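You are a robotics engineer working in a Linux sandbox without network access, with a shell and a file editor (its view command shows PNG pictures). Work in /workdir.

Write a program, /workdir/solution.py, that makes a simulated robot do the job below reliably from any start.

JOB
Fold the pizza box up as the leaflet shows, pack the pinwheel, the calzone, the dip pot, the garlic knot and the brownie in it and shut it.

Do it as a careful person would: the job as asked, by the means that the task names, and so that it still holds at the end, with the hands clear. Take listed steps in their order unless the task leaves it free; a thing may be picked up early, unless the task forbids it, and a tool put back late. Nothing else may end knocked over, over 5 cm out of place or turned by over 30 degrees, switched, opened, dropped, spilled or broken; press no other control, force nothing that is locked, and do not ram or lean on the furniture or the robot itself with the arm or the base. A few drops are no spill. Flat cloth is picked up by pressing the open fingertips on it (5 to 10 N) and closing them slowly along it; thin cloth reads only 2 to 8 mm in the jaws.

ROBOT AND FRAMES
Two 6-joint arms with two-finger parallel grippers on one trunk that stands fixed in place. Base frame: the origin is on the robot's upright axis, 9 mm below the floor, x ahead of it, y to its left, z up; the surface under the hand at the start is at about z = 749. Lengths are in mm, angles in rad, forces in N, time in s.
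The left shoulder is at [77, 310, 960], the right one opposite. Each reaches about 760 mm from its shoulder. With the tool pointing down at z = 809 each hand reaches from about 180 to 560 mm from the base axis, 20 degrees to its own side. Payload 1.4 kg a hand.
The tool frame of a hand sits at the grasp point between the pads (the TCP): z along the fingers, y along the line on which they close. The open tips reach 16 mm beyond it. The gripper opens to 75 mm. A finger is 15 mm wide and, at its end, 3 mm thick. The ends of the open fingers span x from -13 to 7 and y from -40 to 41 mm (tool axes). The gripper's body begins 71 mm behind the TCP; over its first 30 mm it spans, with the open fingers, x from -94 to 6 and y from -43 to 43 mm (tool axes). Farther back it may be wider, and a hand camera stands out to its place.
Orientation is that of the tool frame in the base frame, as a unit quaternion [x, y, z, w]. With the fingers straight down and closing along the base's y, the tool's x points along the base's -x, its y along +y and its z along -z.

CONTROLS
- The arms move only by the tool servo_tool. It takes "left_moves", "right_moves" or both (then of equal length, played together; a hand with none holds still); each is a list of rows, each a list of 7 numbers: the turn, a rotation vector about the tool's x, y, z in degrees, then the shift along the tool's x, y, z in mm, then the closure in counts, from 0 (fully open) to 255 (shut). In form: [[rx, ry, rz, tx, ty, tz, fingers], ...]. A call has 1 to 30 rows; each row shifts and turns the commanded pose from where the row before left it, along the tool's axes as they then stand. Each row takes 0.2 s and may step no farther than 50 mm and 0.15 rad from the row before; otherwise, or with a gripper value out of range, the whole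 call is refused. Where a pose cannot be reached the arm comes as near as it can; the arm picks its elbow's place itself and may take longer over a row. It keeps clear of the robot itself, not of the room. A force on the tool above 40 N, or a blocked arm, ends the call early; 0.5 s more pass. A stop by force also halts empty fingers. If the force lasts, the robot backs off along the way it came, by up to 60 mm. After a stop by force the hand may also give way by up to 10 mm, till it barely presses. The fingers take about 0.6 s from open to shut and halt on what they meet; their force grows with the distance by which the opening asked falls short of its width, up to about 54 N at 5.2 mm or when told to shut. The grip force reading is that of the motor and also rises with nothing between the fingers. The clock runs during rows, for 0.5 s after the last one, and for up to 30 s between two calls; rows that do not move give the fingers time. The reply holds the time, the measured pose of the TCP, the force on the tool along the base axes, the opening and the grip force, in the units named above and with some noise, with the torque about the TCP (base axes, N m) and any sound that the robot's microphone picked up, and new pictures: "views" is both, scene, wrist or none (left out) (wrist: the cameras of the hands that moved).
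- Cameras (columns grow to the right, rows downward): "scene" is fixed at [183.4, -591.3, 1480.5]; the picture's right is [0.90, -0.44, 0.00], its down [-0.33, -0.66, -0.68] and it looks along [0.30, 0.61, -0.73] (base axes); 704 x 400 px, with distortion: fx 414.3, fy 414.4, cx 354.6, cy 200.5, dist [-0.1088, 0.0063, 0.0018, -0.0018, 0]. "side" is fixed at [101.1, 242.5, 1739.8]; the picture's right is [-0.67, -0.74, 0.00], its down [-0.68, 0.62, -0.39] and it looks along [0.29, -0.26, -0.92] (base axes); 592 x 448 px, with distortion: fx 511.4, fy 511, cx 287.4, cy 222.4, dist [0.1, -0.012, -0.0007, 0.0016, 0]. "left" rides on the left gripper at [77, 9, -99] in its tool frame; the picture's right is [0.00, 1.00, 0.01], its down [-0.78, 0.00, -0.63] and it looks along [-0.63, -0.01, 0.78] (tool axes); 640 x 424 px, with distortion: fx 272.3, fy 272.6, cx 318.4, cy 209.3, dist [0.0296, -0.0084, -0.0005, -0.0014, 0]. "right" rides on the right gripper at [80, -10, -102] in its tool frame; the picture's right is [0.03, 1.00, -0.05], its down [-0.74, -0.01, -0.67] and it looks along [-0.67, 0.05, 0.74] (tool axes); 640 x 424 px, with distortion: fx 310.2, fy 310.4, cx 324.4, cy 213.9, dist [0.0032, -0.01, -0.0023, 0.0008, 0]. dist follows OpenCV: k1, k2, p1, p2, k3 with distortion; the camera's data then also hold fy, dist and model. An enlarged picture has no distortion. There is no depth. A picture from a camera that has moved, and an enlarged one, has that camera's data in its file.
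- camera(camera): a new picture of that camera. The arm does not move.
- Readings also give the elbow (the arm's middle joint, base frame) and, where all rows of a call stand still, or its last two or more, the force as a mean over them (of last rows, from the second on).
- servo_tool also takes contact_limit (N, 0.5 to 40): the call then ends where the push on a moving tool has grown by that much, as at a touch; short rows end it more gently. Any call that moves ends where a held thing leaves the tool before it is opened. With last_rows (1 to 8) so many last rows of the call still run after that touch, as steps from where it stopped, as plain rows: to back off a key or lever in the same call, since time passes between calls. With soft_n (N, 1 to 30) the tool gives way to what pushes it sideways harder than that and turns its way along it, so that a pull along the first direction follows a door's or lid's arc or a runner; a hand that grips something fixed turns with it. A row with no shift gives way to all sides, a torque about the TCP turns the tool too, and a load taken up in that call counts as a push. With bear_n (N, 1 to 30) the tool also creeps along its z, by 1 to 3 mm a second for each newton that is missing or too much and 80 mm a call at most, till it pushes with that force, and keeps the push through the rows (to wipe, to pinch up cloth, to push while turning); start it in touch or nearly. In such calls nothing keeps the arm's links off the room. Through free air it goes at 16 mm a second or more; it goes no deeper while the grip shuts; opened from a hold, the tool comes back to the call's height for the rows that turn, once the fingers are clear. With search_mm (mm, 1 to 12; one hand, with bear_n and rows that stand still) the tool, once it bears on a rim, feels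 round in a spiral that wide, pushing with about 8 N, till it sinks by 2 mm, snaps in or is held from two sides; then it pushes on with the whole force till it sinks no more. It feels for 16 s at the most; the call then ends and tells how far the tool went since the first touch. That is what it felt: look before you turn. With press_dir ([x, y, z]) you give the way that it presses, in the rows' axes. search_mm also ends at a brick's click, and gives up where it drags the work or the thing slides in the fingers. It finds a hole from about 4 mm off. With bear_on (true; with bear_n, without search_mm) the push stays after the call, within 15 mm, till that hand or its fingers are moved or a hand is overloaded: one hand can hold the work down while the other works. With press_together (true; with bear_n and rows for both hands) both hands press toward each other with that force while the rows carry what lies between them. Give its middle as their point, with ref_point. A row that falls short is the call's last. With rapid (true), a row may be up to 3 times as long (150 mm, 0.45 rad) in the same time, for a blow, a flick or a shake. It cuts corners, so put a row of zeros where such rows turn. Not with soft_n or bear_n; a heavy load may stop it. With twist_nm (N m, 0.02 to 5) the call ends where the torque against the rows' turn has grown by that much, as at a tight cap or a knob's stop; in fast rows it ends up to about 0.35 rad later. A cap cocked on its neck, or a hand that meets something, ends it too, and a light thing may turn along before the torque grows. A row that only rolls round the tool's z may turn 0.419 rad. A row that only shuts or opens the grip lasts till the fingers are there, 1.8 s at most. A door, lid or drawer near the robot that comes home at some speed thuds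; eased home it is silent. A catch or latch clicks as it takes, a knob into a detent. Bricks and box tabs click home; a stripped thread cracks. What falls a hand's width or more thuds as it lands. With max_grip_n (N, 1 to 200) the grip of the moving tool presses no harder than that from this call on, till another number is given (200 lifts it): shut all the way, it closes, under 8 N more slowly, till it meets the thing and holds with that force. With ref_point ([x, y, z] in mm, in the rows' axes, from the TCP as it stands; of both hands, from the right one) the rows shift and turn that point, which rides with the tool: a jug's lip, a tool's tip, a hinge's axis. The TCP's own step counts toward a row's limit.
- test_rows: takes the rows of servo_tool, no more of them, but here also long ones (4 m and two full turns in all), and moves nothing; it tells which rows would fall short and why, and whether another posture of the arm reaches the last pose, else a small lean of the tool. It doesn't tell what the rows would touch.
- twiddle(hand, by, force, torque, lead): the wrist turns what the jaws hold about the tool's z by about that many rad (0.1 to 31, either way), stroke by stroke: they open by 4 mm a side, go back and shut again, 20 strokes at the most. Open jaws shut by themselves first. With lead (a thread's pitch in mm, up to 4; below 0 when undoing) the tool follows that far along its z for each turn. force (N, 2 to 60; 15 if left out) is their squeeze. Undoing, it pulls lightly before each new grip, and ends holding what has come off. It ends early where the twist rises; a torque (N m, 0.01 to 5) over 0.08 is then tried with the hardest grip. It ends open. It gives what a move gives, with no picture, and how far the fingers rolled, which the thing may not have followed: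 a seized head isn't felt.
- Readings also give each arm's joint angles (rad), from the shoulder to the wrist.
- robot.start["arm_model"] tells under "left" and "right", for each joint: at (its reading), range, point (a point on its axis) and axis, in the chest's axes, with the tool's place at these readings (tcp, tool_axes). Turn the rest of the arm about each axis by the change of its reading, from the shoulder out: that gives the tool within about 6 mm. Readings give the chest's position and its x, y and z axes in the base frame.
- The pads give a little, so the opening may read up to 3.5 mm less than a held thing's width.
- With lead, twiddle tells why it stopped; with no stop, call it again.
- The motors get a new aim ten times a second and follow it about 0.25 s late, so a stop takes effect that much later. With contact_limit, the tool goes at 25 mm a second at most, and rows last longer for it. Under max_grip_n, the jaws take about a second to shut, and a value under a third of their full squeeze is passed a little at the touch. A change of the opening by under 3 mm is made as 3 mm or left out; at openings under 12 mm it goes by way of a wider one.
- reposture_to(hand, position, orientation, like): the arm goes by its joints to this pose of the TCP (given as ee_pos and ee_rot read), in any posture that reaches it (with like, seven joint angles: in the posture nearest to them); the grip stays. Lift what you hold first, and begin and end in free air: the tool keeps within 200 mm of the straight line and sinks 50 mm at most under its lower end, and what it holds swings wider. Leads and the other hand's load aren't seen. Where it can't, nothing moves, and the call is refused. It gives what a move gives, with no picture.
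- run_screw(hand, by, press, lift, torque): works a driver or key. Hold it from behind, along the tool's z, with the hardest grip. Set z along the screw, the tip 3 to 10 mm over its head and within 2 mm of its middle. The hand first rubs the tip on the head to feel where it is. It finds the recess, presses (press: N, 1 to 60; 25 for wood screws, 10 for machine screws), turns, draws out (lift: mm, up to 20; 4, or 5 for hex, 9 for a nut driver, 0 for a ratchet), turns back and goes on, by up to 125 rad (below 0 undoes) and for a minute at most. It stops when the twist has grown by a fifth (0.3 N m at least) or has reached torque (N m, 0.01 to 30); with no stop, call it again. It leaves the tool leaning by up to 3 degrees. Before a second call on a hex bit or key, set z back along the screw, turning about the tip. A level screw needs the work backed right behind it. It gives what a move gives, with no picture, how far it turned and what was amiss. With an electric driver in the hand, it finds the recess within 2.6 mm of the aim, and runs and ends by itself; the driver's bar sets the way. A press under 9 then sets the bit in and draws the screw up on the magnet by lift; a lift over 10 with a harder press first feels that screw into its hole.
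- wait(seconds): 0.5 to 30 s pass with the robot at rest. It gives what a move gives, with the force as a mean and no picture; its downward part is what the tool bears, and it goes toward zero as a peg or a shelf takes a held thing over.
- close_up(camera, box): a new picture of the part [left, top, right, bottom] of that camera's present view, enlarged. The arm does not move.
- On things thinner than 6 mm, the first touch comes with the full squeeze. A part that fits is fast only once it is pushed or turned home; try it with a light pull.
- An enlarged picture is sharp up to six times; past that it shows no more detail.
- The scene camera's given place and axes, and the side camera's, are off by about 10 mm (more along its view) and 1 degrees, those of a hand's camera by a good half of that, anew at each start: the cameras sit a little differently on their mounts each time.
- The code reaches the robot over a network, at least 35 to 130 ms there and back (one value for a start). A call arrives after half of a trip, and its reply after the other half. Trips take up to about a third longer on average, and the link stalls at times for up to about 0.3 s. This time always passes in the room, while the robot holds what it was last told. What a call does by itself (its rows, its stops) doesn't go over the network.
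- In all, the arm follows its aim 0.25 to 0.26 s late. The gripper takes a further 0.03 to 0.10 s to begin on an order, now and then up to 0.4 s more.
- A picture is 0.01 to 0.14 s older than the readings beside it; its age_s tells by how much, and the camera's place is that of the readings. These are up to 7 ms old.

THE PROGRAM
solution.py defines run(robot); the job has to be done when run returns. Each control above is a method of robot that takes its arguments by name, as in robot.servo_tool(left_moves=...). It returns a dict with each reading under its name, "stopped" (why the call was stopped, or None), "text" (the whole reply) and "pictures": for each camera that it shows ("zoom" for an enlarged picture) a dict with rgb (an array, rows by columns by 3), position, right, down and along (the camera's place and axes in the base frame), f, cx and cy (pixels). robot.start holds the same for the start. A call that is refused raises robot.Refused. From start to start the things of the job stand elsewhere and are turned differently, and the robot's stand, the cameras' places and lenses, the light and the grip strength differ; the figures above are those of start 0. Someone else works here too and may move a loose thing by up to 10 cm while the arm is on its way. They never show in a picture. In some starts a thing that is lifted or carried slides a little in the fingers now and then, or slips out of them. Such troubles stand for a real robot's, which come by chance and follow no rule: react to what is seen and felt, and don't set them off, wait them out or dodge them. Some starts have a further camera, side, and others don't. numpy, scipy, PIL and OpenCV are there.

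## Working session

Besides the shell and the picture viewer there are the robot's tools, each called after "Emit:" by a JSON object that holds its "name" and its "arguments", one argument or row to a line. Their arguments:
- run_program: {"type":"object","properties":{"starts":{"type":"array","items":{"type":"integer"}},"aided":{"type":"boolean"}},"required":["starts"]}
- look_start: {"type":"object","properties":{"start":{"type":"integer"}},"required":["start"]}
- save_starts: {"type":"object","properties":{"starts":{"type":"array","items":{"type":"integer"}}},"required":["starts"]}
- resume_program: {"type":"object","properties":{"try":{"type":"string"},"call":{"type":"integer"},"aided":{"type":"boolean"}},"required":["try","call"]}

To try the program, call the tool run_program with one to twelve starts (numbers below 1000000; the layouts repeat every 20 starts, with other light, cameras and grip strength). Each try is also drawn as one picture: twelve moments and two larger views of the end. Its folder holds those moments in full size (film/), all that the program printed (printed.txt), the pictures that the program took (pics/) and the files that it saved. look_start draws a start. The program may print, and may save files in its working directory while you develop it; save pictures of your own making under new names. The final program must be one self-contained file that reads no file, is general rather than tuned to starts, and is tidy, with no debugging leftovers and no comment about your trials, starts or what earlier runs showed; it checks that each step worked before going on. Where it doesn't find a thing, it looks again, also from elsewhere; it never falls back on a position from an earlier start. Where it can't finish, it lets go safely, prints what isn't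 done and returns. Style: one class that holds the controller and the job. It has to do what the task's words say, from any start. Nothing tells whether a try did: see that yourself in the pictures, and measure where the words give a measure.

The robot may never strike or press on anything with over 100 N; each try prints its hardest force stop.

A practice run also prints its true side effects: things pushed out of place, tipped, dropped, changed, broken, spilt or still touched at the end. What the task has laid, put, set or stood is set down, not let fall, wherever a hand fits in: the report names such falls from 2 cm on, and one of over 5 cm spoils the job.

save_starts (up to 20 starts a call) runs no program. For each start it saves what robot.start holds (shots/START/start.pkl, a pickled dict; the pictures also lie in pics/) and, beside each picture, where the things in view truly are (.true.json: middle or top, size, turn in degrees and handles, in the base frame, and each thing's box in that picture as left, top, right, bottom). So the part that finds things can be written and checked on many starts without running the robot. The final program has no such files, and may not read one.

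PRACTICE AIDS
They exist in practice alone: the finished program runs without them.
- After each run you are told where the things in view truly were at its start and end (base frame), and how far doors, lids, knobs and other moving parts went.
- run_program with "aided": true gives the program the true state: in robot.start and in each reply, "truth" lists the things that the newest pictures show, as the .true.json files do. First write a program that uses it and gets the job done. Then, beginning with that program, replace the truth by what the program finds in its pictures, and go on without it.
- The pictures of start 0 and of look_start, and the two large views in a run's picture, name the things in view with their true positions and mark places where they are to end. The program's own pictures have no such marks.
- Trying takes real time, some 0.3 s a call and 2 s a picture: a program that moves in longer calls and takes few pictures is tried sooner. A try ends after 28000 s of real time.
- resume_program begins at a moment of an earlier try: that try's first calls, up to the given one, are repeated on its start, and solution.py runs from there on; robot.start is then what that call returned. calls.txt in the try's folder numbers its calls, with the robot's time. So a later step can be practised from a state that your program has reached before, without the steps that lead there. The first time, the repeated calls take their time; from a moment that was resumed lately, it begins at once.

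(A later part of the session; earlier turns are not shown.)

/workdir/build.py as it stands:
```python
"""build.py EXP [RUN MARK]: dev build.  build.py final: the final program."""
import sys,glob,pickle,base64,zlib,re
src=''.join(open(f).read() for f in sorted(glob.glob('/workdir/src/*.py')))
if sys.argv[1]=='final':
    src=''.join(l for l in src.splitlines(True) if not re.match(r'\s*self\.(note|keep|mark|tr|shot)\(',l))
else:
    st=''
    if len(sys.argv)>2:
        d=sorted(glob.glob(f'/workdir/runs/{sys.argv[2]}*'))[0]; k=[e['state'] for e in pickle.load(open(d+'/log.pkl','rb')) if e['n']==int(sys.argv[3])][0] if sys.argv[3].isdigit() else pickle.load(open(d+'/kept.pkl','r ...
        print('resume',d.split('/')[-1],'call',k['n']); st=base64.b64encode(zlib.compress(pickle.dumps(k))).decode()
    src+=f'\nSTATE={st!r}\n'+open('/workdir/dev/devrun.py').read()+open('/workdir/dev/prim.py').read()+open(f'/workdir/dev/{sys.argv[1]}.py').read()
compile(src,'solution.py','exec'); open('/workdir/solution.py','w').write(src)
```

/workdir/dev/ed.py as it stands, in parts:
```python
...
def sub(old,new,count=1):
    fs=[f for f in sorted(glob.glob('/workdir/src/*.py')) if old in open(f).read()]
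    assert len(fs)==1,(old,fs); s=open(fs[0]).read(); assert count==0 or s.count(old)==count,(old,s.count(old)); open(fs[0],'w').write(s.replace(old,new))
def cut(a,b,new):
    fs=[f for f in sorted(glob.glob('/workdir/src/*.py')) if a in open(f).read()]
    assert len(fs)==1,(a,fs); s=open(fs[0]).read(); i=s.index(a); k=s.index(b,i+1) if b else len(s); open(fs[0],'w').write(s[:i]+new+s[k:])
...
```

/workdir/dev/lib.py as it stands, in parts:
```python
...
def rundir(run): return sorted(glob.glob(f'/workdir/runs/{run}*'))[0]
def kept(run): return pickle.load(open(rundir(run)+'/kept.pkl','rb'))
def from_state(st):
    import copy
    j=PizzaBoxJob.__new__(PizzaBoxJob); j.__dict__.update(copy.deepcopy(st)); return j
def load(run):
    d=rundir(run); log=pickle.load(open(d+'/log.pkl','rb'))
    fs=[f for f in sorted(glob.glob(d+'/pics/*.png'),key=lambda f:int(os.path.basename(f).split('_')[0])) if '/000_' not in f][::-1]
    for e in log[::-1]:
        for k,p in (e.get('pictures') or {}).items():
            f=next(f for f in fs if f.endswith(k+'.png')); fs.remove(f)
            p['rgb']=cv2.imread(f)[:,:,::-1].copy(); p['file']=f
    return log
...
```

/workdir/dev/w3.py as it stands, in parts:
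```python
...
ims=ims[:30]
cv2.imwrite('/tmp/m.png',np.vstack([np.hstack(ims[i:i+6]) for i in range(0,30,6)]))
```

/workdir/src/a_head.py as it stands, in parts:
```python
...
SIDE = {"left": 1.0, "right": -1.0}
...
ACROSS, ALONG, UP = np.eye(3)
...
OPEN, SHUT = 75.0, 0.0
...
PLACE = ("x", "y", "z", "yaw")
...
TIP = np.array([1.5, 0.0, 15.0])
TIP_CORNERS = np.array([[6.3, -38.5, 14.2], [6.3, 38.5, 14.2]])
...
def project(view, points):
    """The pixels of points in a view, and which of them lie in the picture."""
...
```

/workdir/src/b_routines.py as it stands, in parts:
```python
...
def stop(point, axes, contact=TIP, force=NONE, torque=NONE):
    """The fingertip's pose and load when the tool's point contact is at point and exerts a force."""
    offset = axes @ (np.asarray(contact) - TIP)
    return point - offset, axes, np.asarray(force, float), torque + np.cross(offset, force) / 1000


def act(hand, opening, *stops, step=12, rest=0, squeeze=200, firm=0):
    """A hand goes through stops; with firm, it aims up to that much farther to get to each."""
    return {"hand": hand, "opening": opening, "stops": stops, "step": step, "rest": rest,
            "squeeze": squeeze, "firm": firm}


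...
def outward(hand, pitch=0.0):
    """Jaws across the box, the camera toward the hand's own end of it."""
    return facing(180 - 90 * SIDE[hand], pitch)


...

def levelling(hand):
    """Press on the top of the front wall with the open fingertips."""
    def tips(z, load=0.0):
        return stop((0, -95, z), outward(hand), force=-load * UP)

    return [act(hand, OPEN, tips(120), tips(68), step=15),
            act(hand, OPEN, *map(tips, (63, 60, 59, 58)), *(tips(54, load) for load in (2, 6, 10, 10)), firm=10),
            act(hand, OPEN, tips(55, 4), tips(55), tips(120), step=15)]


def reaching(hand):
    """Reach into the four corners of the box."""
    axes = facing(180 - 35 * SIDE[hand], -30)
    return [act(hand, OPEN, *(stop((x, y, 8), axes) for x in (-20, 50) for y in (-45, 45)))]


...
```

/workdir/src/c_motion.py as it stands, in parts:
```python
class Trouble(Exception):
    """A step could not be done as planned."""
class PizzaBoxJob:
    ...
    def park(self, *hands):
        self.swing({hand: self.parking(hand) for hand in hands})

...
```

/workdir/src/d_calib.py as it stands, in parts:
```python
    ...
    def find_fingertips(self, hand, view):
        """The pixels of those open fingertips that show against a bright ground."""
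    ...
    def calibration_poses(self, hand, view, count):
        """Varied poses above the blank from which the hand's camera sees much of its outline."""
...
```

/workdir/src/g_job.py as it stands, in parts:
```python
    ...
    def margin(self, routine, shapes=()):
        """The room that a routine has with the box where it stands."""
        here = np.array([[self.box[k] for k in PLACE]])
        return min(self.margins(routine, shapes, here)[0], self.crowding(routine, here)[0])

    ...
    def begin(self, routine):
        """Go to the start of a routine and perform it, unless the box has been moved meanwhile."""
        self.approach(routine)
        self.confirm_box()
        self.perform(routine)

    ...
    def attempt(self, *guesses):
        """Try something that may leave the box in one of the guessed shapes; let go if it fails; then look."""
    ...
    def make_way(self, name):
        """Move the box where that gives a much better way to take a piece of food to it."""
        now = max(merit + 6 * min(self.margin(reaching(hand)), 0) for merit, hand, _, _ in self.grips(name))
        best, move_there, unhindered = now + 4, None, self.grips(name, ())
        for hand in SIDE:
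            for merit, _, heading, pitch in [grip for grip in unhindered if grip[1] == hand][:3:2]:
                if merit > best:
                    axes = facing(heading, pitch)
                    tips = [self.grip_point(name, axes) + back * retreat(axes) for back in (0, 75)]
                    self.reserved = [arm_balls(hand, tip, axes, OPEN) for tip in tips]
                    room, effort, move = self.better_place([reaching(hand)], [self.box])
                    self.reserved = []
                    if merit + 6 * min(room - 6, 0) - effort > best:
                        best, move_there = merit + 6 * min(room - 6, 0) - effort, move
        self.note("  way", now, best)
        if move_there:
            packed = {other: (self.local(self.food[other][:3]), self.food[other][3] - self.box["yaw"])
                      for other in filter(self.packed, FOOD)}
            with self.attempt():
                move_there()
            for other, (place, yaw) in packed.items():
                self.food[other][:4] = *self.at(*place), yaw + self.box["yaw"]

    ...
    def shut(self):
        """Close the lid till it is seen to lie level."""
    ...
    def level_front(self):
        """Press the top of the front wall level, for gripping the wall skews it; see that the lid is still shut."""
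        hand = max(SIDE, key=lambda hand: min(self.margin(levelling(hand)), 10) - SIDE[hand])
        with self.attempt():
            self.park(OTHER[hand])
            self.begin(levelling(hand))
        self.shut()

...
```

```bash
cd /workdir && cat runs/076_start63/pics/011_left.json | tr -d ' \n'; echo; cat runs/077_start63/pics/011_left.json | tr -d ' \n'; echo;  cat runs/078_start63/pics/011_left.json | tr -d ' \n'; echo; for r in 076 077 078; do ls runs/${r}_start63/pics/*.png | xargs -n1 basename | sort -n | head -40 | sed 's/.png//' | tr '\n' ' '; echo; done; sed -n 75,260p src/d_calib.py
```

```text
{"position":[210.4,-216.5,896.1],"right":[-0.5014,0.8135,-0.2947],"down":[0.0534,0.3691,0.9278],"along":[0.8636,0.4494,-0.2285],"f":279.8,"cx":327.4,"cy":211.5,"fy":279.9,"dist":[-0.0215,0.0095,-0.0002,-0.0015,0],"model":"radial","age_s":0.039}
{"position":[211.1,-217.7,895.7],"right":[-0.5028,0.8127,-0.2947],"down":[0.0516,0.3686,0.9282],"along":[0.8629,0.4514,-0.2272],"f":279.8,"cx":327.4,"cy":211.5,"fy":279.9,"dist":[-0.0215,0.0095,-0.0002,-0.0015,0],"model":"radial","age_s":0.042}
{"position":[211.6,-217.8,896.4],"right":[-0.5061,0.8104,-0.2953],"down":[0.0529,0.3709,0.9272],"along":[0.8608,0.4535,-0.2305],"f":279.8,"cx":327.4,"cy":211.5,"fy":279.9,"dist":[-0.0215,0.0095,-0.0002,-0.0015,0],"model":"radial","age_s":0.025}
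000_left 000_right 000_scene 000_side 003_scene 004_zoom 005_side 006_zoom 007_left 011_left 015_left 018_left 022_left 025_left 029_left 032_left 036_left 039_left 043_left 047_left 050_left 057_right 061_right 065_right 069_right 072_right 076_right 079_right 083_right 087_right 090_right 094_right 098_right 101_right 105_scene 106_zoom 107_scene 108_side 113_left 114_right 
000_left 000_right 000_scene 000_side 003_scene 004_zoom 005_side 006_zoom 007_left 011_left 015_left 018_left 022_left 025_left 029_left 033_left 036_left 040_left 043_left 047_left 050_left 056_right 061_right 064_right 068_right 071_right 075_right 078_right 082_right 086_right 089_right 093_right 096_right 100_right 104_scene 105_zoom 106_side 107_scene 108_side 113_left 
000_left 000_right 000_scene 000_side 003_scene 004_zoom 005_side 006_zoom 007_left 011_left 015_left 018_left 022_left 025_left 029_left 033_left 036_left 040_left 043_left 047_left 050_left 056_right 061_right 064_right 068_right 071_right 075_right 078_right 082_right 086_right 089_right 093_right 096_right 100_right 104_scene 105_zoom 106_scene 107_side 112_left 113_right 

        def contrast(axes):
            pixels, inside = project({**view, "axes": axes}, pairs)
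            values = sample(soft, pixels)
            return np.sum(np.clip(values[0] - values[1], -0.15, 0.15) * inside.all(0) * sample(free, pixels[1], 0))

        steps = np.radians(np.linspace(-doubt, doubt, int(doubt / 1.2) * 2 + 1))
        view["axes"] = max((view["axes"] @ turned([a, b, c]) for a in steps for b in steps
                            for c in 0.7 * steps[::2]), key=contrast)
        light = cv2.GaussianBlur(light, (0, 0), 0.7)

        def shifted(x):
            return {**view, "position": view["position"] + x[:3], "axes": view["axes"] @ turned(x[3:] / 200)}

        for reach in (14, 10, 7, 4, 3, 2, 2)[0 if doubt > 4 else 2:]:
            pixels, inside = project(view, EDGE_POINTS)
            along = unit(project(view, EDGE_POINTS + 0.5 * np.cross(UP, EDGE_NORMALS))[0] - pixels)
            normals = along[:, ::-1] * [-1, 1]
            offsets, strength = self.strongest_edge(light, pixels, normals, reach)
            found = pixels + normals * offsets[:, None]
            inside &= (sample(free, found, 0) > 0) & ~hidden
            use = inside & (strength > 0.03 * white)
            if use.sum() < 60:
                return None

            def misfit(x):
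                miss = np.sum((project(shifted(x), EDGE_POINTS[use])[0] - found[use]) * normals[use], 1)
                return np.r_[miss, (view["position"] + x[:3] - first) / 30]

            fit = least_squares(misfit, np.zeros(6), loss="cauchy", f_scale=reach / 5)
            view = shifted(fit.x)
        matched = np.sum(np.abs(fit.fun[:-3]) < 0.8)
        if matched < 0.62 * inside.sum():
            return None
        spread = np.linalg.inv(fit.jac.T @ fit.jac / 0.6 ** 2 + 1e-4 * np.eye(6)) + 0.3 ** 2 * np.eye(6)
        return {**view, "weight": np.linalg.inv(np.linalg.cholesky(spread)), "white": white, "matched": matched}

    @staticmethod
    def strongest_edge(image, pixels, normals, reach):
        """How far along each normal the image darkens most steeply, and by how much."""
        steps = np.arange(-reach - 1, reach + 1.01, 0.5)
        profiles = sample(image, pixels[:, None] + normals[:, None] * steps[:, None], 3)
        drops = profiles[:, :-2] - profiles[:, 2:]
        best, rows = drops[:, 1:-1].argmax(1) + 1, np.arange(len(pixels))
        before, peak, after = drops[rows, best - 1], drops[rows, best], drops[rows, best + 1]
        fine = np.clip(0.25 * (before - after) / np.minimum(before - 2 * peak + after, -1e-6), -0.5, 0.5)
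        return steps[best + 1] + fine, peak * (peak >= np.maximum(before, after))

    def find_fingertips(self, hand, view):
        """The pixels of those open fingertips that show against a bright ground."""
        lens, aim = self.mount[hand]
        guesses, _ = project({**view, "position": lens, "axes": aim}, TIP_CORNERS - TIP)
        roots, _ = project({**view, "position": lens, "axes": aim}, [[0, -47, -45], [0, 47, -45]])
        light = cv2.resize(view["rgb"].max(2).astype(np.float32), None, fx=3, fy=3, interpolation=cv2.INTER_CUBIC)
        tips = []
        for index, (guess, root) in enumerate(zip(np.int32(guesses * 3), np.int32(roots * 3))):
            left, top = guess[0] - 180, max(guess[1] - 180, 0)
            window = light[top:root[1], left:left + 360]
            black = np.percentile(window, 4)
            dark = np.uint8(window < 0.55 * black + 0.45 * view["white"])
            _, labels, stats, _ = cv2.connectedComponentsWithStats(dark)
            if len(stats) < 2:
                continue
            ys, xs = np.nonzero(labels == 1 + stats[1:, 4].argmax())
            if ys.min() > 10 and np.ptp(xs[ys < ys.min() + 45]) < 75:
                tips.append((index, (np.array([left + xs[ys < ys.min() + 5].mean() + 0.5, top + ys.min()])) / 3 - 0.5))
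        return tips

    def calibration_poses(self, hand, view, count):
        """Varied poses above the blank from which the hand's camera sees much of its outline."""
        random, outline, options = np.random.default_rng(0), folded(self.box), []
        for _ in range(3000):
            tip = self.at(*random.uniform([-140, -200, 60], [140, 300, 150]))
            axes = facing(*random.uniform([0, -35], [360, 10])) @ rx(random.uniform(-35, 35))
            q = self.motor_angles(hand, tip, axes)
            lens, aim = self.camera_pose(hand, tip, axes, self.errors[hand])
            if slack(q) < 0.1 or q[2] < 0.7 or min(lens[0], (tip + axes @ [-95, 0, -90])[0], tip[0] - 30) < 210:
                continue
            pixels, inside = project({**view, "position": lens, "axes": aim}, outline)
            if np.sum(inside & (pixels[:, 1] < 290)) > 230 and self.surroundings(hand, tip, axes, OPEN) > 25:
                options.append((q, tip, axes))
        angles = np.array([option[0] for option in options])
        scaled = angles / angles.std(0)
        chosen = [int(np.argmin(np.linalg.norm(scaled - scaled.mean(0), axis=1)))]
        while len(chosen) < count:
            chosen.append(int(np.argmax(np.linalg.norm(scaled[:, None] - scaled[chosen], axis=2).min(1))))
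        return [options[k][1:] for k in sorted(chosen, key=lambda k: angles[k, 5] * SIDE[hand])]

    def survey(self, hand):
        """Look at the flat blank from many poses; note what each tells about the arm."""
        shots, tips, lags = [], [], []
        self.opening[hand] = OPEN
        for tip, axes in self.calibration_poses(hand, self.look(hand), 12):
            before = self.joints(hand)
            self.swing({hand: (tip, axes)}, rest=2)
            q = self.joints(hand)
            lags.append((q - before, self.lag(hand), gravity_torques(hand, q)))
            shot = self.fit_camera(self.look(hand), 9)
            if shot:
                shots.append({**shot, "q": q, "lag": np.clip(self.lag(hand) / (0.5 * FRICTION), -1, 1)})
                tips += self.find_fingertips(hand, shot)
        self.park(hand)
        if len(shots) < 6:
            raise Trouble(f"the {hand} camera does not see the blank")
        moved, lag, load = np.array(lags).transpose(1, 2, 0)
        for j in range(6):
            way = np.sign(moved[j]) * (0.3 + 0.075 * np.abs(load[j]) if j == 1 else 1)
            use = np.abs(moved[j]) > 0.03
            rows = np.r_[np.c_[way, np.ones(len(way))][use], [[1, 0], [0, 1.5]]]
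            fit = np.linalg.lstsq(rows, np.r_[-lag[j][use], FRICTION[j], 0], rcond=None)[0]
            self.friction[hand][j], self.bias[hand][j] = fit
        return shots, {k: np.median([p for i, p in tips if i == k], 0) for k in {i for i, _ in tips}}

    def adjust(self, shots, tips, fixed):
        """Fit the errors of both arms and the blank's pose to all that the cameras saw."""
        stacks = {hand: {key: np.array([shot[key] for shot in shots[hand]])
                         for key in ("q", "lag", "weight", "position", "axes")} for hand in SIDE}

        def miss(shot, position, axes, x):
            return np.concatenate([(position - x[:3]) @ rz(x[3]) - shot["position"],
                                   200 * turn_of(np.swapaxes(shot["axes"], -1, -2) @ rz(-x[3]) @ axes)], -1)

        def arm_misfit(hand, x, vector):
            errors, stack = unpack_errors(vector), stacks[hand]
            poses = self.camera_pose(hand, *true_pose(hand, stack["q"], errors, stack["lag"]), errors)
            misses = apply(stack["weight"], miss(stack, *poses, x))
            misses /= (1 + np.sum(misses ** 2, 1, keepdims=True) / 16) ** 0.3
            middle = np.array([350.0, 200 * SIDE[hand], 850.0])
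            drift = true_pose(hand, inverse(hand, middle, DOWN), errors)[0] - middle
            lens, aim = self.camera_pose(hand, TIP, np.eye(3), errors)
            pixels, _ = project({**shots[hand][0], "position": lens, "axes": aim}, TIP_CORNERS)
            return np.concatenate([vector, misses.ravel(), drift / 5,
                                   *((pixels[k] - seen) / 0.7 for k, seen in tips[hand].items())])

        def misfit(x):
            parts = [arm_misfit(hand, x, vector) for hand, vector in zip(SIDE, x[4:].reshape(2, -1))]
            for name, shot in fixed.items():
                given = self.fixed[name]
                parts.append(miss(shot, given["position"], given["axes"], x) / [12, 12, 12, 3, 3, 3])
            return np.concatenate(parts)

        fit = least_squares(misfit, np.r_[[self.box[k] for k in PLACE], np.zeros(2 * ERROR_COUNT)], max_nfev=15)
        self.box.update(zip(PLACE, fit.x))
        self.errors = dict(zip(SIDE, map(unpack_errors, fit.x[4:].reshape(2, -1))))
        for name, shot in fixed.items():
            self.fixed[name].update(position=self.at(*shot["position"]), axes=self.along(shot["axes"]))
        self.note("adjusted", float(np.sqrt(np.mean(fit.fun ** 2))), [self.box[k] for k in PLACE])

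    def sight_blank(self, name):
        """The pose of a fixed camera in the blank's frame and the blank's place, if the camera shows it."""
        view, shots = self.look(name), []
        for place in self.blank_places(view):
            self.box.update(zip(PLACE, place))
            shots.append(self.fit_camera(view, 0))
        shot = max(filter(None, shots), key=lambda shot: shot["matched"], default=None)
        if not shot:
            return None
        turn = view["axes"] @ shot["axes"].T
        place = [*(view["position"] - turn @ shot["position"]), np.degrees(np.arctan2(turn[1, 0], turn[0, 0]))]
        self.box.update(zip(PLACE, place))
        close = self.look(name, EDGE_POINTS @ turn.T + place[:3])
        close.update(position=self.at(*shot["position"]), axes=self.along(shot["axes"]))
        self.note(name, [s and s["matched"] for s in shots], place)
        return {**(self.fit_camera(close, 0) or shot), "place": place}

    def find_blank(self):
        """Find the blank with the fixed cameras, with the arms elsewhere if need be; give the cameras' poses."""
        shots = {}
        for poses in zip(*map(self.parkings, SIDE)):
            self.swing(dict(zip(SIDE, poses)), rest=2)
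            shots = {name: shots.get(name) or self.sight_blank(name) for name in self.fixed}
            if all(shots.values()):
                break
        if not shots["scene"]:
            raise Trouble("the flat blank is not in view")
        self.fixed = {name: view for name, view in self.fixed.items() if shots[name]}
        self.box.update(zip(PLACE, np.mean([shots[name]["place"] for name in self.fixed], 0)))
        return {name: shots[name] for name in self.fixed}

    def calibrate(self):
        """Find the blank and use it to measure how the arms and cameras truly stand."""
        fixed, shots, tips = self.find_blank(), {}, {}
        for hand in SIDE:
            shots[hand], tips[hand] = self.survey(hand)
            self.note(hand, len(shots[hand]), tips[hand], np.degrees(self.friction[hand]), np.degrees(self.bias[hand]))
        again = self.sight_blank("scene")
```

```bash
cd /workdir && sed -n 260,290p src/d_calib.py; head -8 runs/078_start63/notes.txt | cut -c1-200; grep -a adjusted runs/07[3578]_*/notes.txt | awk '{print $1,$4}' | sed 's/runs.//; s/.notes.txt:.[0-9]*//' | tr '\n' ';'; cat > dev/w6.py <<'E'
exec(open('/workdir/dev/lib.py').read())
for run in sys.argv[1:]:
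    k=kept(run); j=from_state(k['mark cal']); print(run,list(k)[:6])
    for h in SIDE:
        e=j.errors[h]; print(' ',h,e['lens'],np.degrees(e['aim']),np.degrees(e['zero']),e['shift'],np.degrees(e['lean']),np.degrees(e['sag']))
E
python3 dev/w6.py 077_start63 078_start63
```

```text
        again = self.sight_blank("scene")
        if again and np.max(np.abs(np.subtract(again["place"], fixed["scene"]["place"]) * [1, 1, 0, 4])) > 8:
            raise Trouble("the blank has been moved")
        self.adjust(shots, tips, fixed)
        self.keep("cal", (shots, tips, fixed))
[4 5s] scene [346, None, None, None, None] [297.2, -57.6, 736.7, 9.09]
[6 5s] side [609, None, None, None, None] [313.9, -68.3, 733.8, 7.10]
[47 75s] left 12 {0: [258.9 165.8], 1: [423.3 151.8]} [0.3 1.6 1.2 1.  0.9 0.7] [-0.1 -0.2 -0.4  0.2 -0.   0. ]
[86 140s] right 11 {0: [253.2 189.8], 1: [443.6 185.8]} [0.2 1.5 1.1 1.4 1.  0.7] [ 0.  -0.2 -0.2 -0.   0.   0.1]
[88 140s] scene [336, None, None, None, None] [297.2, -57.6, 736.7, 9.09]
[88 140s] adjusted 0.75 [318.6, -62.3, 732.7, 7.69]
[98 152s] tray [562.8 -39.7 732.7] -6.00 [ 47.5 206.5  30. ] leaflet 26.0
[98 152s]   food 4 pin[559, -41] cal[560, 28] dip[589, 96] gar[543, -186] bro[561, -121]
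073_start40 0.65;073_start41 0.68;073_start42 0.75;073_start43 0.87;073_start44 0.71;073_start46 0.78;073_start50 0.93;073_start51 0.70;073_start52 0.69;073_start53 0.83;073_start57 0.74;073_start59 0.82;075_start40 0.70;075_start45 0.80;075_start47 0.83;075_start48 0.66;075_start49 0.79;075_start51 0.78;075_start54 0.75;075_start55 0.67;075_start56 0.74;075_start58 0.76;075_start72 0.79;075_start73 0.76;077_start63 1.86;078_start63 0.75;078_start74 0.82;078_start75 0.79;078_start76 0.65;078_start77 0.86;078_start78 0.69;078_start79 0.71;078_start83 0.72;077_start63 ['cal', 'wood', 'options', 'mark cal', 'mark far side', 'mark near side']
  left [-5.14 -0.29  0.76] [ 0.17 -0.16 -0.08] [ 0.49 -0.01  0.45 -2.05  2.42 -0.71] [-0.07 -0.13 -1.98] [ 0.04 -1.14  0.65] [0.   0.06 0.02 0.57 0.61 0.  ]
  right [-10.77  -2.33  14.1 ] [-0.44 -0.65  3.98] [ 0.33 -1.33 -0.43 -1.7   2.3  -8.37] [-6.9  -1.67 -6.05] [ 0.51 -0.55  0.43] [ 0.    0.06  0.08  0.65  1.39 -0.  ]
078_start63 ['cal', 'wood', 'options', 'mark cal', 'mark far side', 'mark near side']
  left [-5.07 -0.35  0.52] [ 0.12 -0.13 -0.02] [ 0.45 -0.01  0.62 -2.23  2.46 -0.76] [-1.84 -1.68  3.24] [ 0.1  -1.1   0.59] [-0.    0.06  0.03  0.55  0.64 -0.  ]
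  right [-4.29 -4.12  7.57] [-0.27 -0.54 -0.11] [ 0.25 -0.1   0.08 -2.92  2.02 -4.54] [-3.75  2.28  2.83] [ 0.32 -0.67  0.33] [-0.    0.04  0.06  0.29  0.5  -0.  ]
```

```bash
cd /workdir && cat > dev/ft.py <<'E'
exec(open('/workdir/dev/lib.py').read())
ims=[]
for d in sorted(sum([glob.glob('runs/'+p) for p in sys.argv[1:]],[])):
    if not os.path.exists(d+'/kept.pkl'): src=d.replace('076','078')
    else: src=d
    if not os.path.exists(src+'/kept.pkl'): continue
    k=pickle.load(open(src+'/kept.pkl','rb'))
    if 'mark cal' not in k: continue
    j=from_state(k['mark cal']); shots,tips,_=k['cal']; out=[]
    fs=sorted(glob.glob(d+'/pics/*.png'),key=lambda f:int(os.path.basename(f).split('_')[0]))
    for h in SIDE:
        F=[f for f in fs if f.endswith(h+'.png')][2:14]
        R=[cv2.imread(f)[:,:,::-1].copy() for f in F]; w=np.median([s['white'] for s in shots[h]])
        det=sum([j.find_fingertips(h,{**shots[h][0],'rgb':r,'white':w}) for r in R],[])
        comp=np.uint8(np.percentile(R,80,axis=0)); c=dict(j.find_fingertips(h,{**shots[h][0],'rgb':comp,'white':w}))
        lens,aim=j.mount[h]; g=project({**shots[h][0],'rgb':comp,'position':lens,'axes':aim},TIP_CORNERS-TIP)[0]
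        for i in (0,1):
            P=np.array([p for a,p in det if a==i]).reshape(-1,2); m=np.median(P,0) if len(P) else np.full(2,np.nan)
            out.append('%d/%d %s'%(np.sum(np.linalg.norm(P-m,axis=1)<2),len(P),np.round(c[i]-m,1) if i in c else None))
        ims.append(comp[110:290,190:510,::-1])
    print(d[5:],*out)
ims=ims[:16]; ims+=[0*ims[0]]*(-len(ims)%4)
cv2.imwrite('/tmp/m.png',np.vstack([np.hstack(ims[i:i+4]) for i in range(0,len(ims),4)]))
E
python3 dev/ft.py '07[678]_start63' '078_start[78]*' '075_*' '073_*'
```

```text
073_start40 5/6 [-0.  -0.3] 0/0 None 8/8 [0. 0.] 7/8 [0.  0.3]
073_start41 6/7 [0.1 0.3] 6/6 [0. 0.] 7/8 [0.1 0.3] 9/9 [0. 0.]
073_start42 7/7 [-0.  0.] 7/9 [-0.  0.] 8/8 [0.  0.2] 4/4 [-0.  0.]
073_start43 9/10 [0. 0.] 7/7 [-0.  0.] 5/5 [-0.1  0. ] 7/8 [-0.  0.]
073_start44 8/8 [0. 0.] 8/11 [-0.1  0. ] 4/5 [0. 0.] 5/6 [-0.1  0. ]
073_start46 7/8 [0. 0.] 6/7 [0. 0.] 7/7 [0. 0.] 7/7 [-0.  0.]
073_start50 8/9 [0.1 0. ] 4/6 [-0.1  0. ] 8/8 [0. 0.] 10/11 [-0.2  0. ]
073_start52 6/6 [ 0.  -0.2] 6/6 [-0.  0.] 9/10 [0. 0.] 6/7 [-0.1  0.3]
073_start53 9/9 [-0.  0.] 8/8 [-0.1  0. ] 8/8 [0. 0.] 8/10 [0.1 0. ]
073_start57 10/10 [0.1 0. ] 8/10 [ 0.  -0.2] 9/10 [0. 0.] 6/7 [0. 0.]
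073_start59 9/9 [0. 0.] 6/6 [0. 0.] 8/8 [-0.  -0.3] 6/6 [-0.1  0. ]
075_start40 5/6 [ 0.1 -0.2] 0/0 None 7/7 [0.1 0. ] 6/8 [0.  0.3]
075_start45 9/9 [0.1 0. ] 9/10 [0.1 0. ] 7/7 [0. 0.] 8/10 [0. 0.]
075_start47 10/11 [0. 0.] 9/10 [0. 0.] 8/9 [0.1 0. ] 9/9 [-0.  0.]
075_start48 7/9 [0. 0.] 6/6 [-0.1  0. ] 7/8 [0.1 0. ] 8/8 [-0.1  0. ]
075_start49 9/9 [0. 0.] 8/9 [0. 0.] 7/7 [-0.1  0. ] 7/7 [-0.  0.]
075_start51 11/11 [0.1 0. ] 9/10 [-0.  0.] 5/5 [0. 0.] 6/7 [0. 0.]
075_start54 7/9 [0. 0.] 6/7 [-0.  0.] 6/7 [0. 0.] 6/9 [-0.1  0. ]
075_start55 8/9 [-0.  0.] 9/10 [0. 0.] 5/5 [-0.1  0. ] 5/9 [-0.   0.3]
075_start56 10/12 [0. 0.] 5/7 [-0.1  0. ] 7/8 [-0.  0.] 7/8 [-0.  0.]
075_start58 5/6 [0. 0.] 10/10 [0. 0.] 7/8 [0. 0.] 8/9 [0. 0.]
075_start72 8/9 [-0.  0.] 5/6 [0.  0.2] 7/8 [0.1 0.5] 5/5 [-0.  0.]
075_start73 8/8 [0. 0.] 8/8 [-0.1  0. ] 8/9 [0.1 0.3] 6/6 [-0.  0.]
076_start63 10/11 [0. 0.] 6/6 [0. 0.] 7/7 [-0.  0.] 0/2 None
077_start63 10/11 [-0.  0.] 6/6 [-0.  0.] 7/7 [-0.  0.] 1/1 None
078_start63 10/11 [0. 0.] 7/7 [0.1 0. ] 7/7 [0. 0.] 1/1 None
078_start74 10/11 [0.1 0. ] 9/9 [-0.  0.] 9/9 [0. 0.] 7/8 [0. 0.]
078_start75 6/6 [-0.1 -0.2] 9/10 [-0.  0.] 3/5 [-0.1  0. ] 6/8 [-0.  0.]
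078_start76 7/8 [0.1 0. ] 6/7 [-0.   0.3] 8/8 [0. 0.] 5/5 [0. 0.]
078_start77 7/7 [0.1 0. ] 9/9 [-0.  0.] 8/8 [-0.  0.] 9/9 [0.1 0. ]
078_start78 7/8 [0.1 0. ] 8/8 [ 0.  -0.2] 9/9 [-0.1  0. ] 3/5 [-0.  1.]
078_start79 8/8 [-0.  0.] 7/8 [0. 0.] 7/8 [-0.  0.] 7/7 [0. 0.]
078_start83 9/9 [-0.  0.] 10/12 [0. 0.] 7/7 [-0.2 -0.3] 7/8 [ 0.  -0.2]
```

View /tmp/m.png

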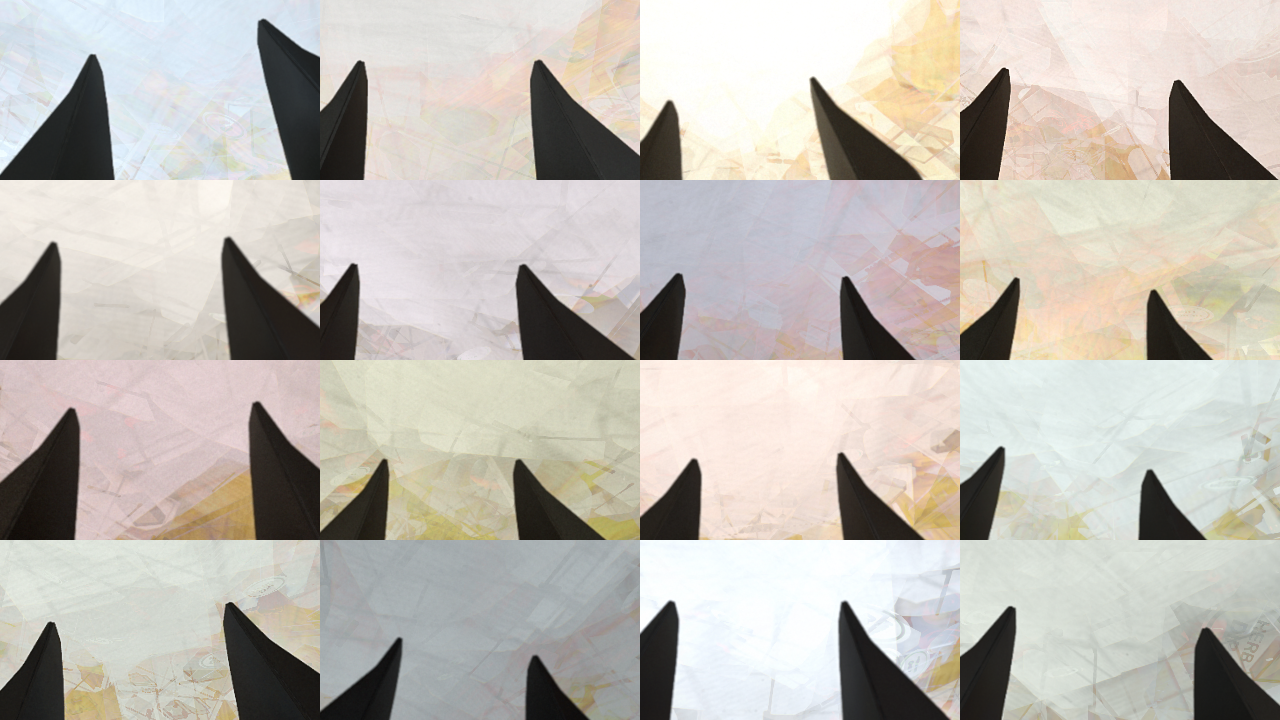

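```bash
cd /workdir && cat > dev/ft2.py <<'E'
exec(open('/workdir/dev/lib.py').read())
seen=set(); S=[]
for d in sorted(glob.glob('runs/0[5-7]*'))[::-1]:
    st=d.split('start')[-1]
    if st in seen or not os.path.exists(d+'/kept.pkl'): continue
    k=pickle.load(open(d+'/kept.pkl','rb'))
    if 'mark cal' not in k or 'cal' not in k: continue
    fs=sorted(glob.glob(d+'/pics/*.png'),key=lambda f:int(os.path.basename(f).split('_')[0]))
    if len(fs)<30: continue
    seen.add(st); j=from_state(k['mark cal']); shots,tips,_=k['cal']
    for h in SIDE:
        R=[cv2.imread(f).max(2) for f in [f for f in fs if f.endswith(h+'.png')][2:14]]
        S.append((st,h,np.array(R),j.mount[h],{k:v for k,v in shots[h][0].items() if k!='free'},tips[h],[s['white'] for s in shots[h]]))
pickle.dump(S,open('sets/tips.pkl','wb')); print(len(S))
E
python3 dev/ft2.py; cat > dev/ft3.py <<'E'
exec(open('/workdir/dev/lib.py').read())
S=pickle.load(open('sets/tips.pkl','rb')); O=[]
for st,h,R,(lens,aim),view,tips,W in S:
    guesses,_=project({**view,"position":lens,"axes":aim},TIP_CORNERS-TIP)
    roots,_=project({**view,"position":lens,"axes":aim},[[0,-47,-45],[0,47,-45]])
    light=cv2.resize(np.float32(np.percentile(R,80,axis=0)),None,fx=3,fy=3,interpolation=cv2.INTER_CUBIC)
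    for i,(guess,root) in enumerate(zip(np.int32(guesses*3),np.int32(roots*3))):
        left,top=guess[0]-180,max(guess[1]-180,0); window=light[top:root[1],left:left+360]
        lo,hi=np.percentile(window,[4,80])
        _,labels,stats,_=cv2.connectedComponentsWithStats(np.uint8(window<0.55*lo+0.45*hi))
        ys,xs=np.nonzero(labels==1+stats[1:,4].argmax())
        p=np.array([left+xs[ys<ys.min()+5].mean()+0.5,top+ys.min()])/3-0.5
        O.append([*(p-guesses[i]),*(p-tips.get(i,p)),ys.min(),np.ptp(xs[ys<ys.min()+45]),lo,hi,len(stats),len(ys)/window.size])
        if i not in tips or np.abs(O[-1][2:4]).max()>0.9: print(st,h,i,np.array(O[-1]))
print(np.percentile(O,[0,5,50,95,100],axis=0))
E
python3 dev/ft3.py
```

```text
122
40 left 1 [ 11.27 -19.21   0.     0.   124.    77.    41.08 247.51   2.     0.23]
[[-21.64 -27.5   -0.19  -0.5   99.    40.    17.65 174.39   2.     0.07]
 [-14.12 -13.74  -0.1   -0.33 141.    46.    24.95 192.74   2.     0.11]
 [  0.31  -0.27   0.     0.   181.    57.    33.83 223.76   2.     0.17]
 [ 14.36  10.04   0.09   0.17 212.    67.85  44.43 254.8    2.     0.24]
 [ 29.87  27.42   0.16   0.67 264.    77.    60.   255.     2.     0.32]]
```

```bash
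cd /workdir && grep -a adjusted runs/0[5-7]*/notes.txt | awk '{print $4,$1}' | sed 's/runs.//; s/.notes.txt:.[0-9]*//' | sort -n | tail -8; grep -a adjusted runs/0[5-7]*/notes.txt | wc -l; python3 - <<'E'
exec(open('/workdir/dev/ed.py').read())
cut('    def find_fingertips(self, hand, view):','    def calibration_poses(','''    def find_fingertips(self, hand, views):
        """The pixels of the open fingertips: only the fingers stay dark while the ground behind them changes."""
        camera = {**views[0], **dict(zip(("position", "axes"), self.mount[hand]))}
        guesses, _ = project(camera, TIP_CORNERS - TIP)
        roots, _ = project(camera, [[0, -47, -45], [0, 47, -45]])
        light = np.float32(np.percentile([view["rgb"].max(2) for view in views], 80, axis=0))
        light, tips = cv2.resize(light, None, fx=3, fy=3, interpolation=cv2.INTER_CUBIC), {}
        for index, (guess, root) in enumerate(zip(np.int32(guesses * 3), np.int32(roots * 3))):
            left, top = guess[0] - 180, max(guess[1] - 180, 0)
            window = light[top:root[1], left:left + 360]
            dark = np.uint8(window <= np.percentile(window, [4, 80]) @ [0.55, 0.45])
            _, labels, stats, _ = cv2.connectedComponentsWithStats(dark)
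            ys, xs = np.nonzero(labels == 1 + stats[1:, 4].argmax())
            if ys.min() > 10 and np.ptp(xs[ys < ys.min() + 45]) < 120:
                tips[index] = np.array([left + xs[ys < ys.min() + 5].mean() + 0.5, top + ys.min()]) / 3 - 0.5
        return tips

''')
sub('shots, tips, lags = [], [], []','shots, lags = [], []')
sub('                tips += self.find_fingertips(hand, shot)\n','')
sub('return shots, {k: np.median([p for i, p in tips if i == k], 0) for k in {i for i, _ in tips}}','return shots, self.find_fingertips(hand, shots)')
sub(', "white": white, "matched"',', "matched"')
E
cat dev/ed.py; grep -n '"white"\]' src/*.py; grep -n "def calibration_poses" -B3 -A1 src/d_calib.py; cat > dev/ft4.py <<'E'
exec(open('/workdir/dev/lib.py').read())
S=pickle.load(open('sets/tips.pkl','rb')); O=[]; j=from_state({}); rng=np.random.default_rng(0)
for n in (12,8,6):
  O=[]
  for st,h,R,mount,view,tips,W in S:
    j.mount={h:mount}; t=j.find_fingertips(h,[{**view,'rgb':r[...,None]} for r in rng.permutation(R)[:n]])
    if len(t)<2: print(st,h,t)
    O+=[np.abs(t[i]-tips[i]).max() for i in tips if i in t]
  print(n,np.percentile(O,[50,95,99,100]))
E
python3 dev/ft4.py
```

```text
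1.02 059_start15
1.03 056_start10
1.06 059_start10
1.08 068_start13
1.09 060_start10
1.09 068_start10
1.12 059_start19
1.86 077_start63
99
import glob
def sub(old,new,count=1):
    fs=[f for f in sorted(glob.glob('/workdir/src/*.py')) if old in open(f).read()]
    assert len(fs)==1,(old,fs); s=open(fs[0]).read(); assert count==0 or s.count(old)==count,(old,s.count(old)); open(fs[0],'w').write(s.replace(old,new))
def cut(a,b,new):
    fs=[f for f in sorted(glob.glob('/workdir/src/*.py')) if a in open(f).read()]
    assert len(fs)==1,(a,fs); s=open(fs[0]).read(); i=s.index(a); k=s.index(b,i+1) if b else len(s); open(fs[0],'w').write(s[:i]+new+s[k:])
def lines(start,count,new):
    """Replace count lines from the one that holds start."""
    fs=[f for f in sorted(glob.glob('/workdir/src/*.py')) if start in open(f).read()]
    assert len(fs)==1,(start,fs); L=open(fs[0]).read().split('\n'); ks=[k for k,l in enumerate(L) if start in l]; assert len(ks)==1,(start,ks); k=ks[0]
    pad=' '*(len(L[k])-len(L[k].lstrip())); L[k:k+count]=[pad+l if l else l for l in new.split('\n')]; open(fs[0],'w').write('\n'.join(L))
137-                tips[index] = np.array([left + xs[ys < ys.min() + 5].mean() + 0.5, top + ys.min()]) / 3 - 0.5
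138-        return tips
139-
140:    def calibration_poses(self, hand, view, count):
141-        """Varied poses above the blank from which the hand's camera sees much of its outline."""
12 [0.05 0.33 0.43 0.67]
8 [0.05 0.33 0.33 0.67]
6 [0.05 0.33 0.6  0.67]
```

```bash
cd /workdir && python3 - <<'E'
exec(open('/workdir/dev/ed.py').read())
sub('''        self.box.update(zip(PLACE, fit.x))
''','''        if np.sqrt(np.mean(fit.fun ** 2)) > 1.7:
            raise Trouble("the pictures of the blank do not agree")
        self.box.update(zip(PLACE, fit.x))
''')
cut('def levelling(hand):','def reaching(','''def levelling():
    """Press on the top of the front wall with the open fingertips."""
    def tips(z, load=0.0):
        return stop((0, -95, z), outward("right"), force=-load * UP)

    return [act("right", OPEN, tips(120), tips(68), step=15),
            act("right", OPEN, *map(tips, (63, 60, 59, 58)), *(tips(54, load) for load in (2, 6, 10, 10)), firm=10),
            act("right", OPEN, tips(55, 4), tips(55), tips(120), step=15)]


''')
cut('        hand = max(SIDE, key=lambda hand: min(self.margin(levelling','        self.shut()','''        with self.attempt():
            self.park("left")
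            self.begin(levelling())
''')
E
grep -n "def level_front" -A8 src/g_job.py; python3 build.py final && python3 dev/lint.py
python3 build.py x12
```

```text
440:    def level_front(self):
441-        """Press the top of the front wall level, for gripping the wall skews it; see that the lid is still shut."""
442-        with self.attempt():
443-            self.park("left")
444-            self.begin(levelling())
445-        self.shut()
446-
447-    # ------------------------------------------------------------------ the whole job
448-
unused globals {'_'}
unused methods set() unknown set()
no doc ['__init__', 'run']
long []
```

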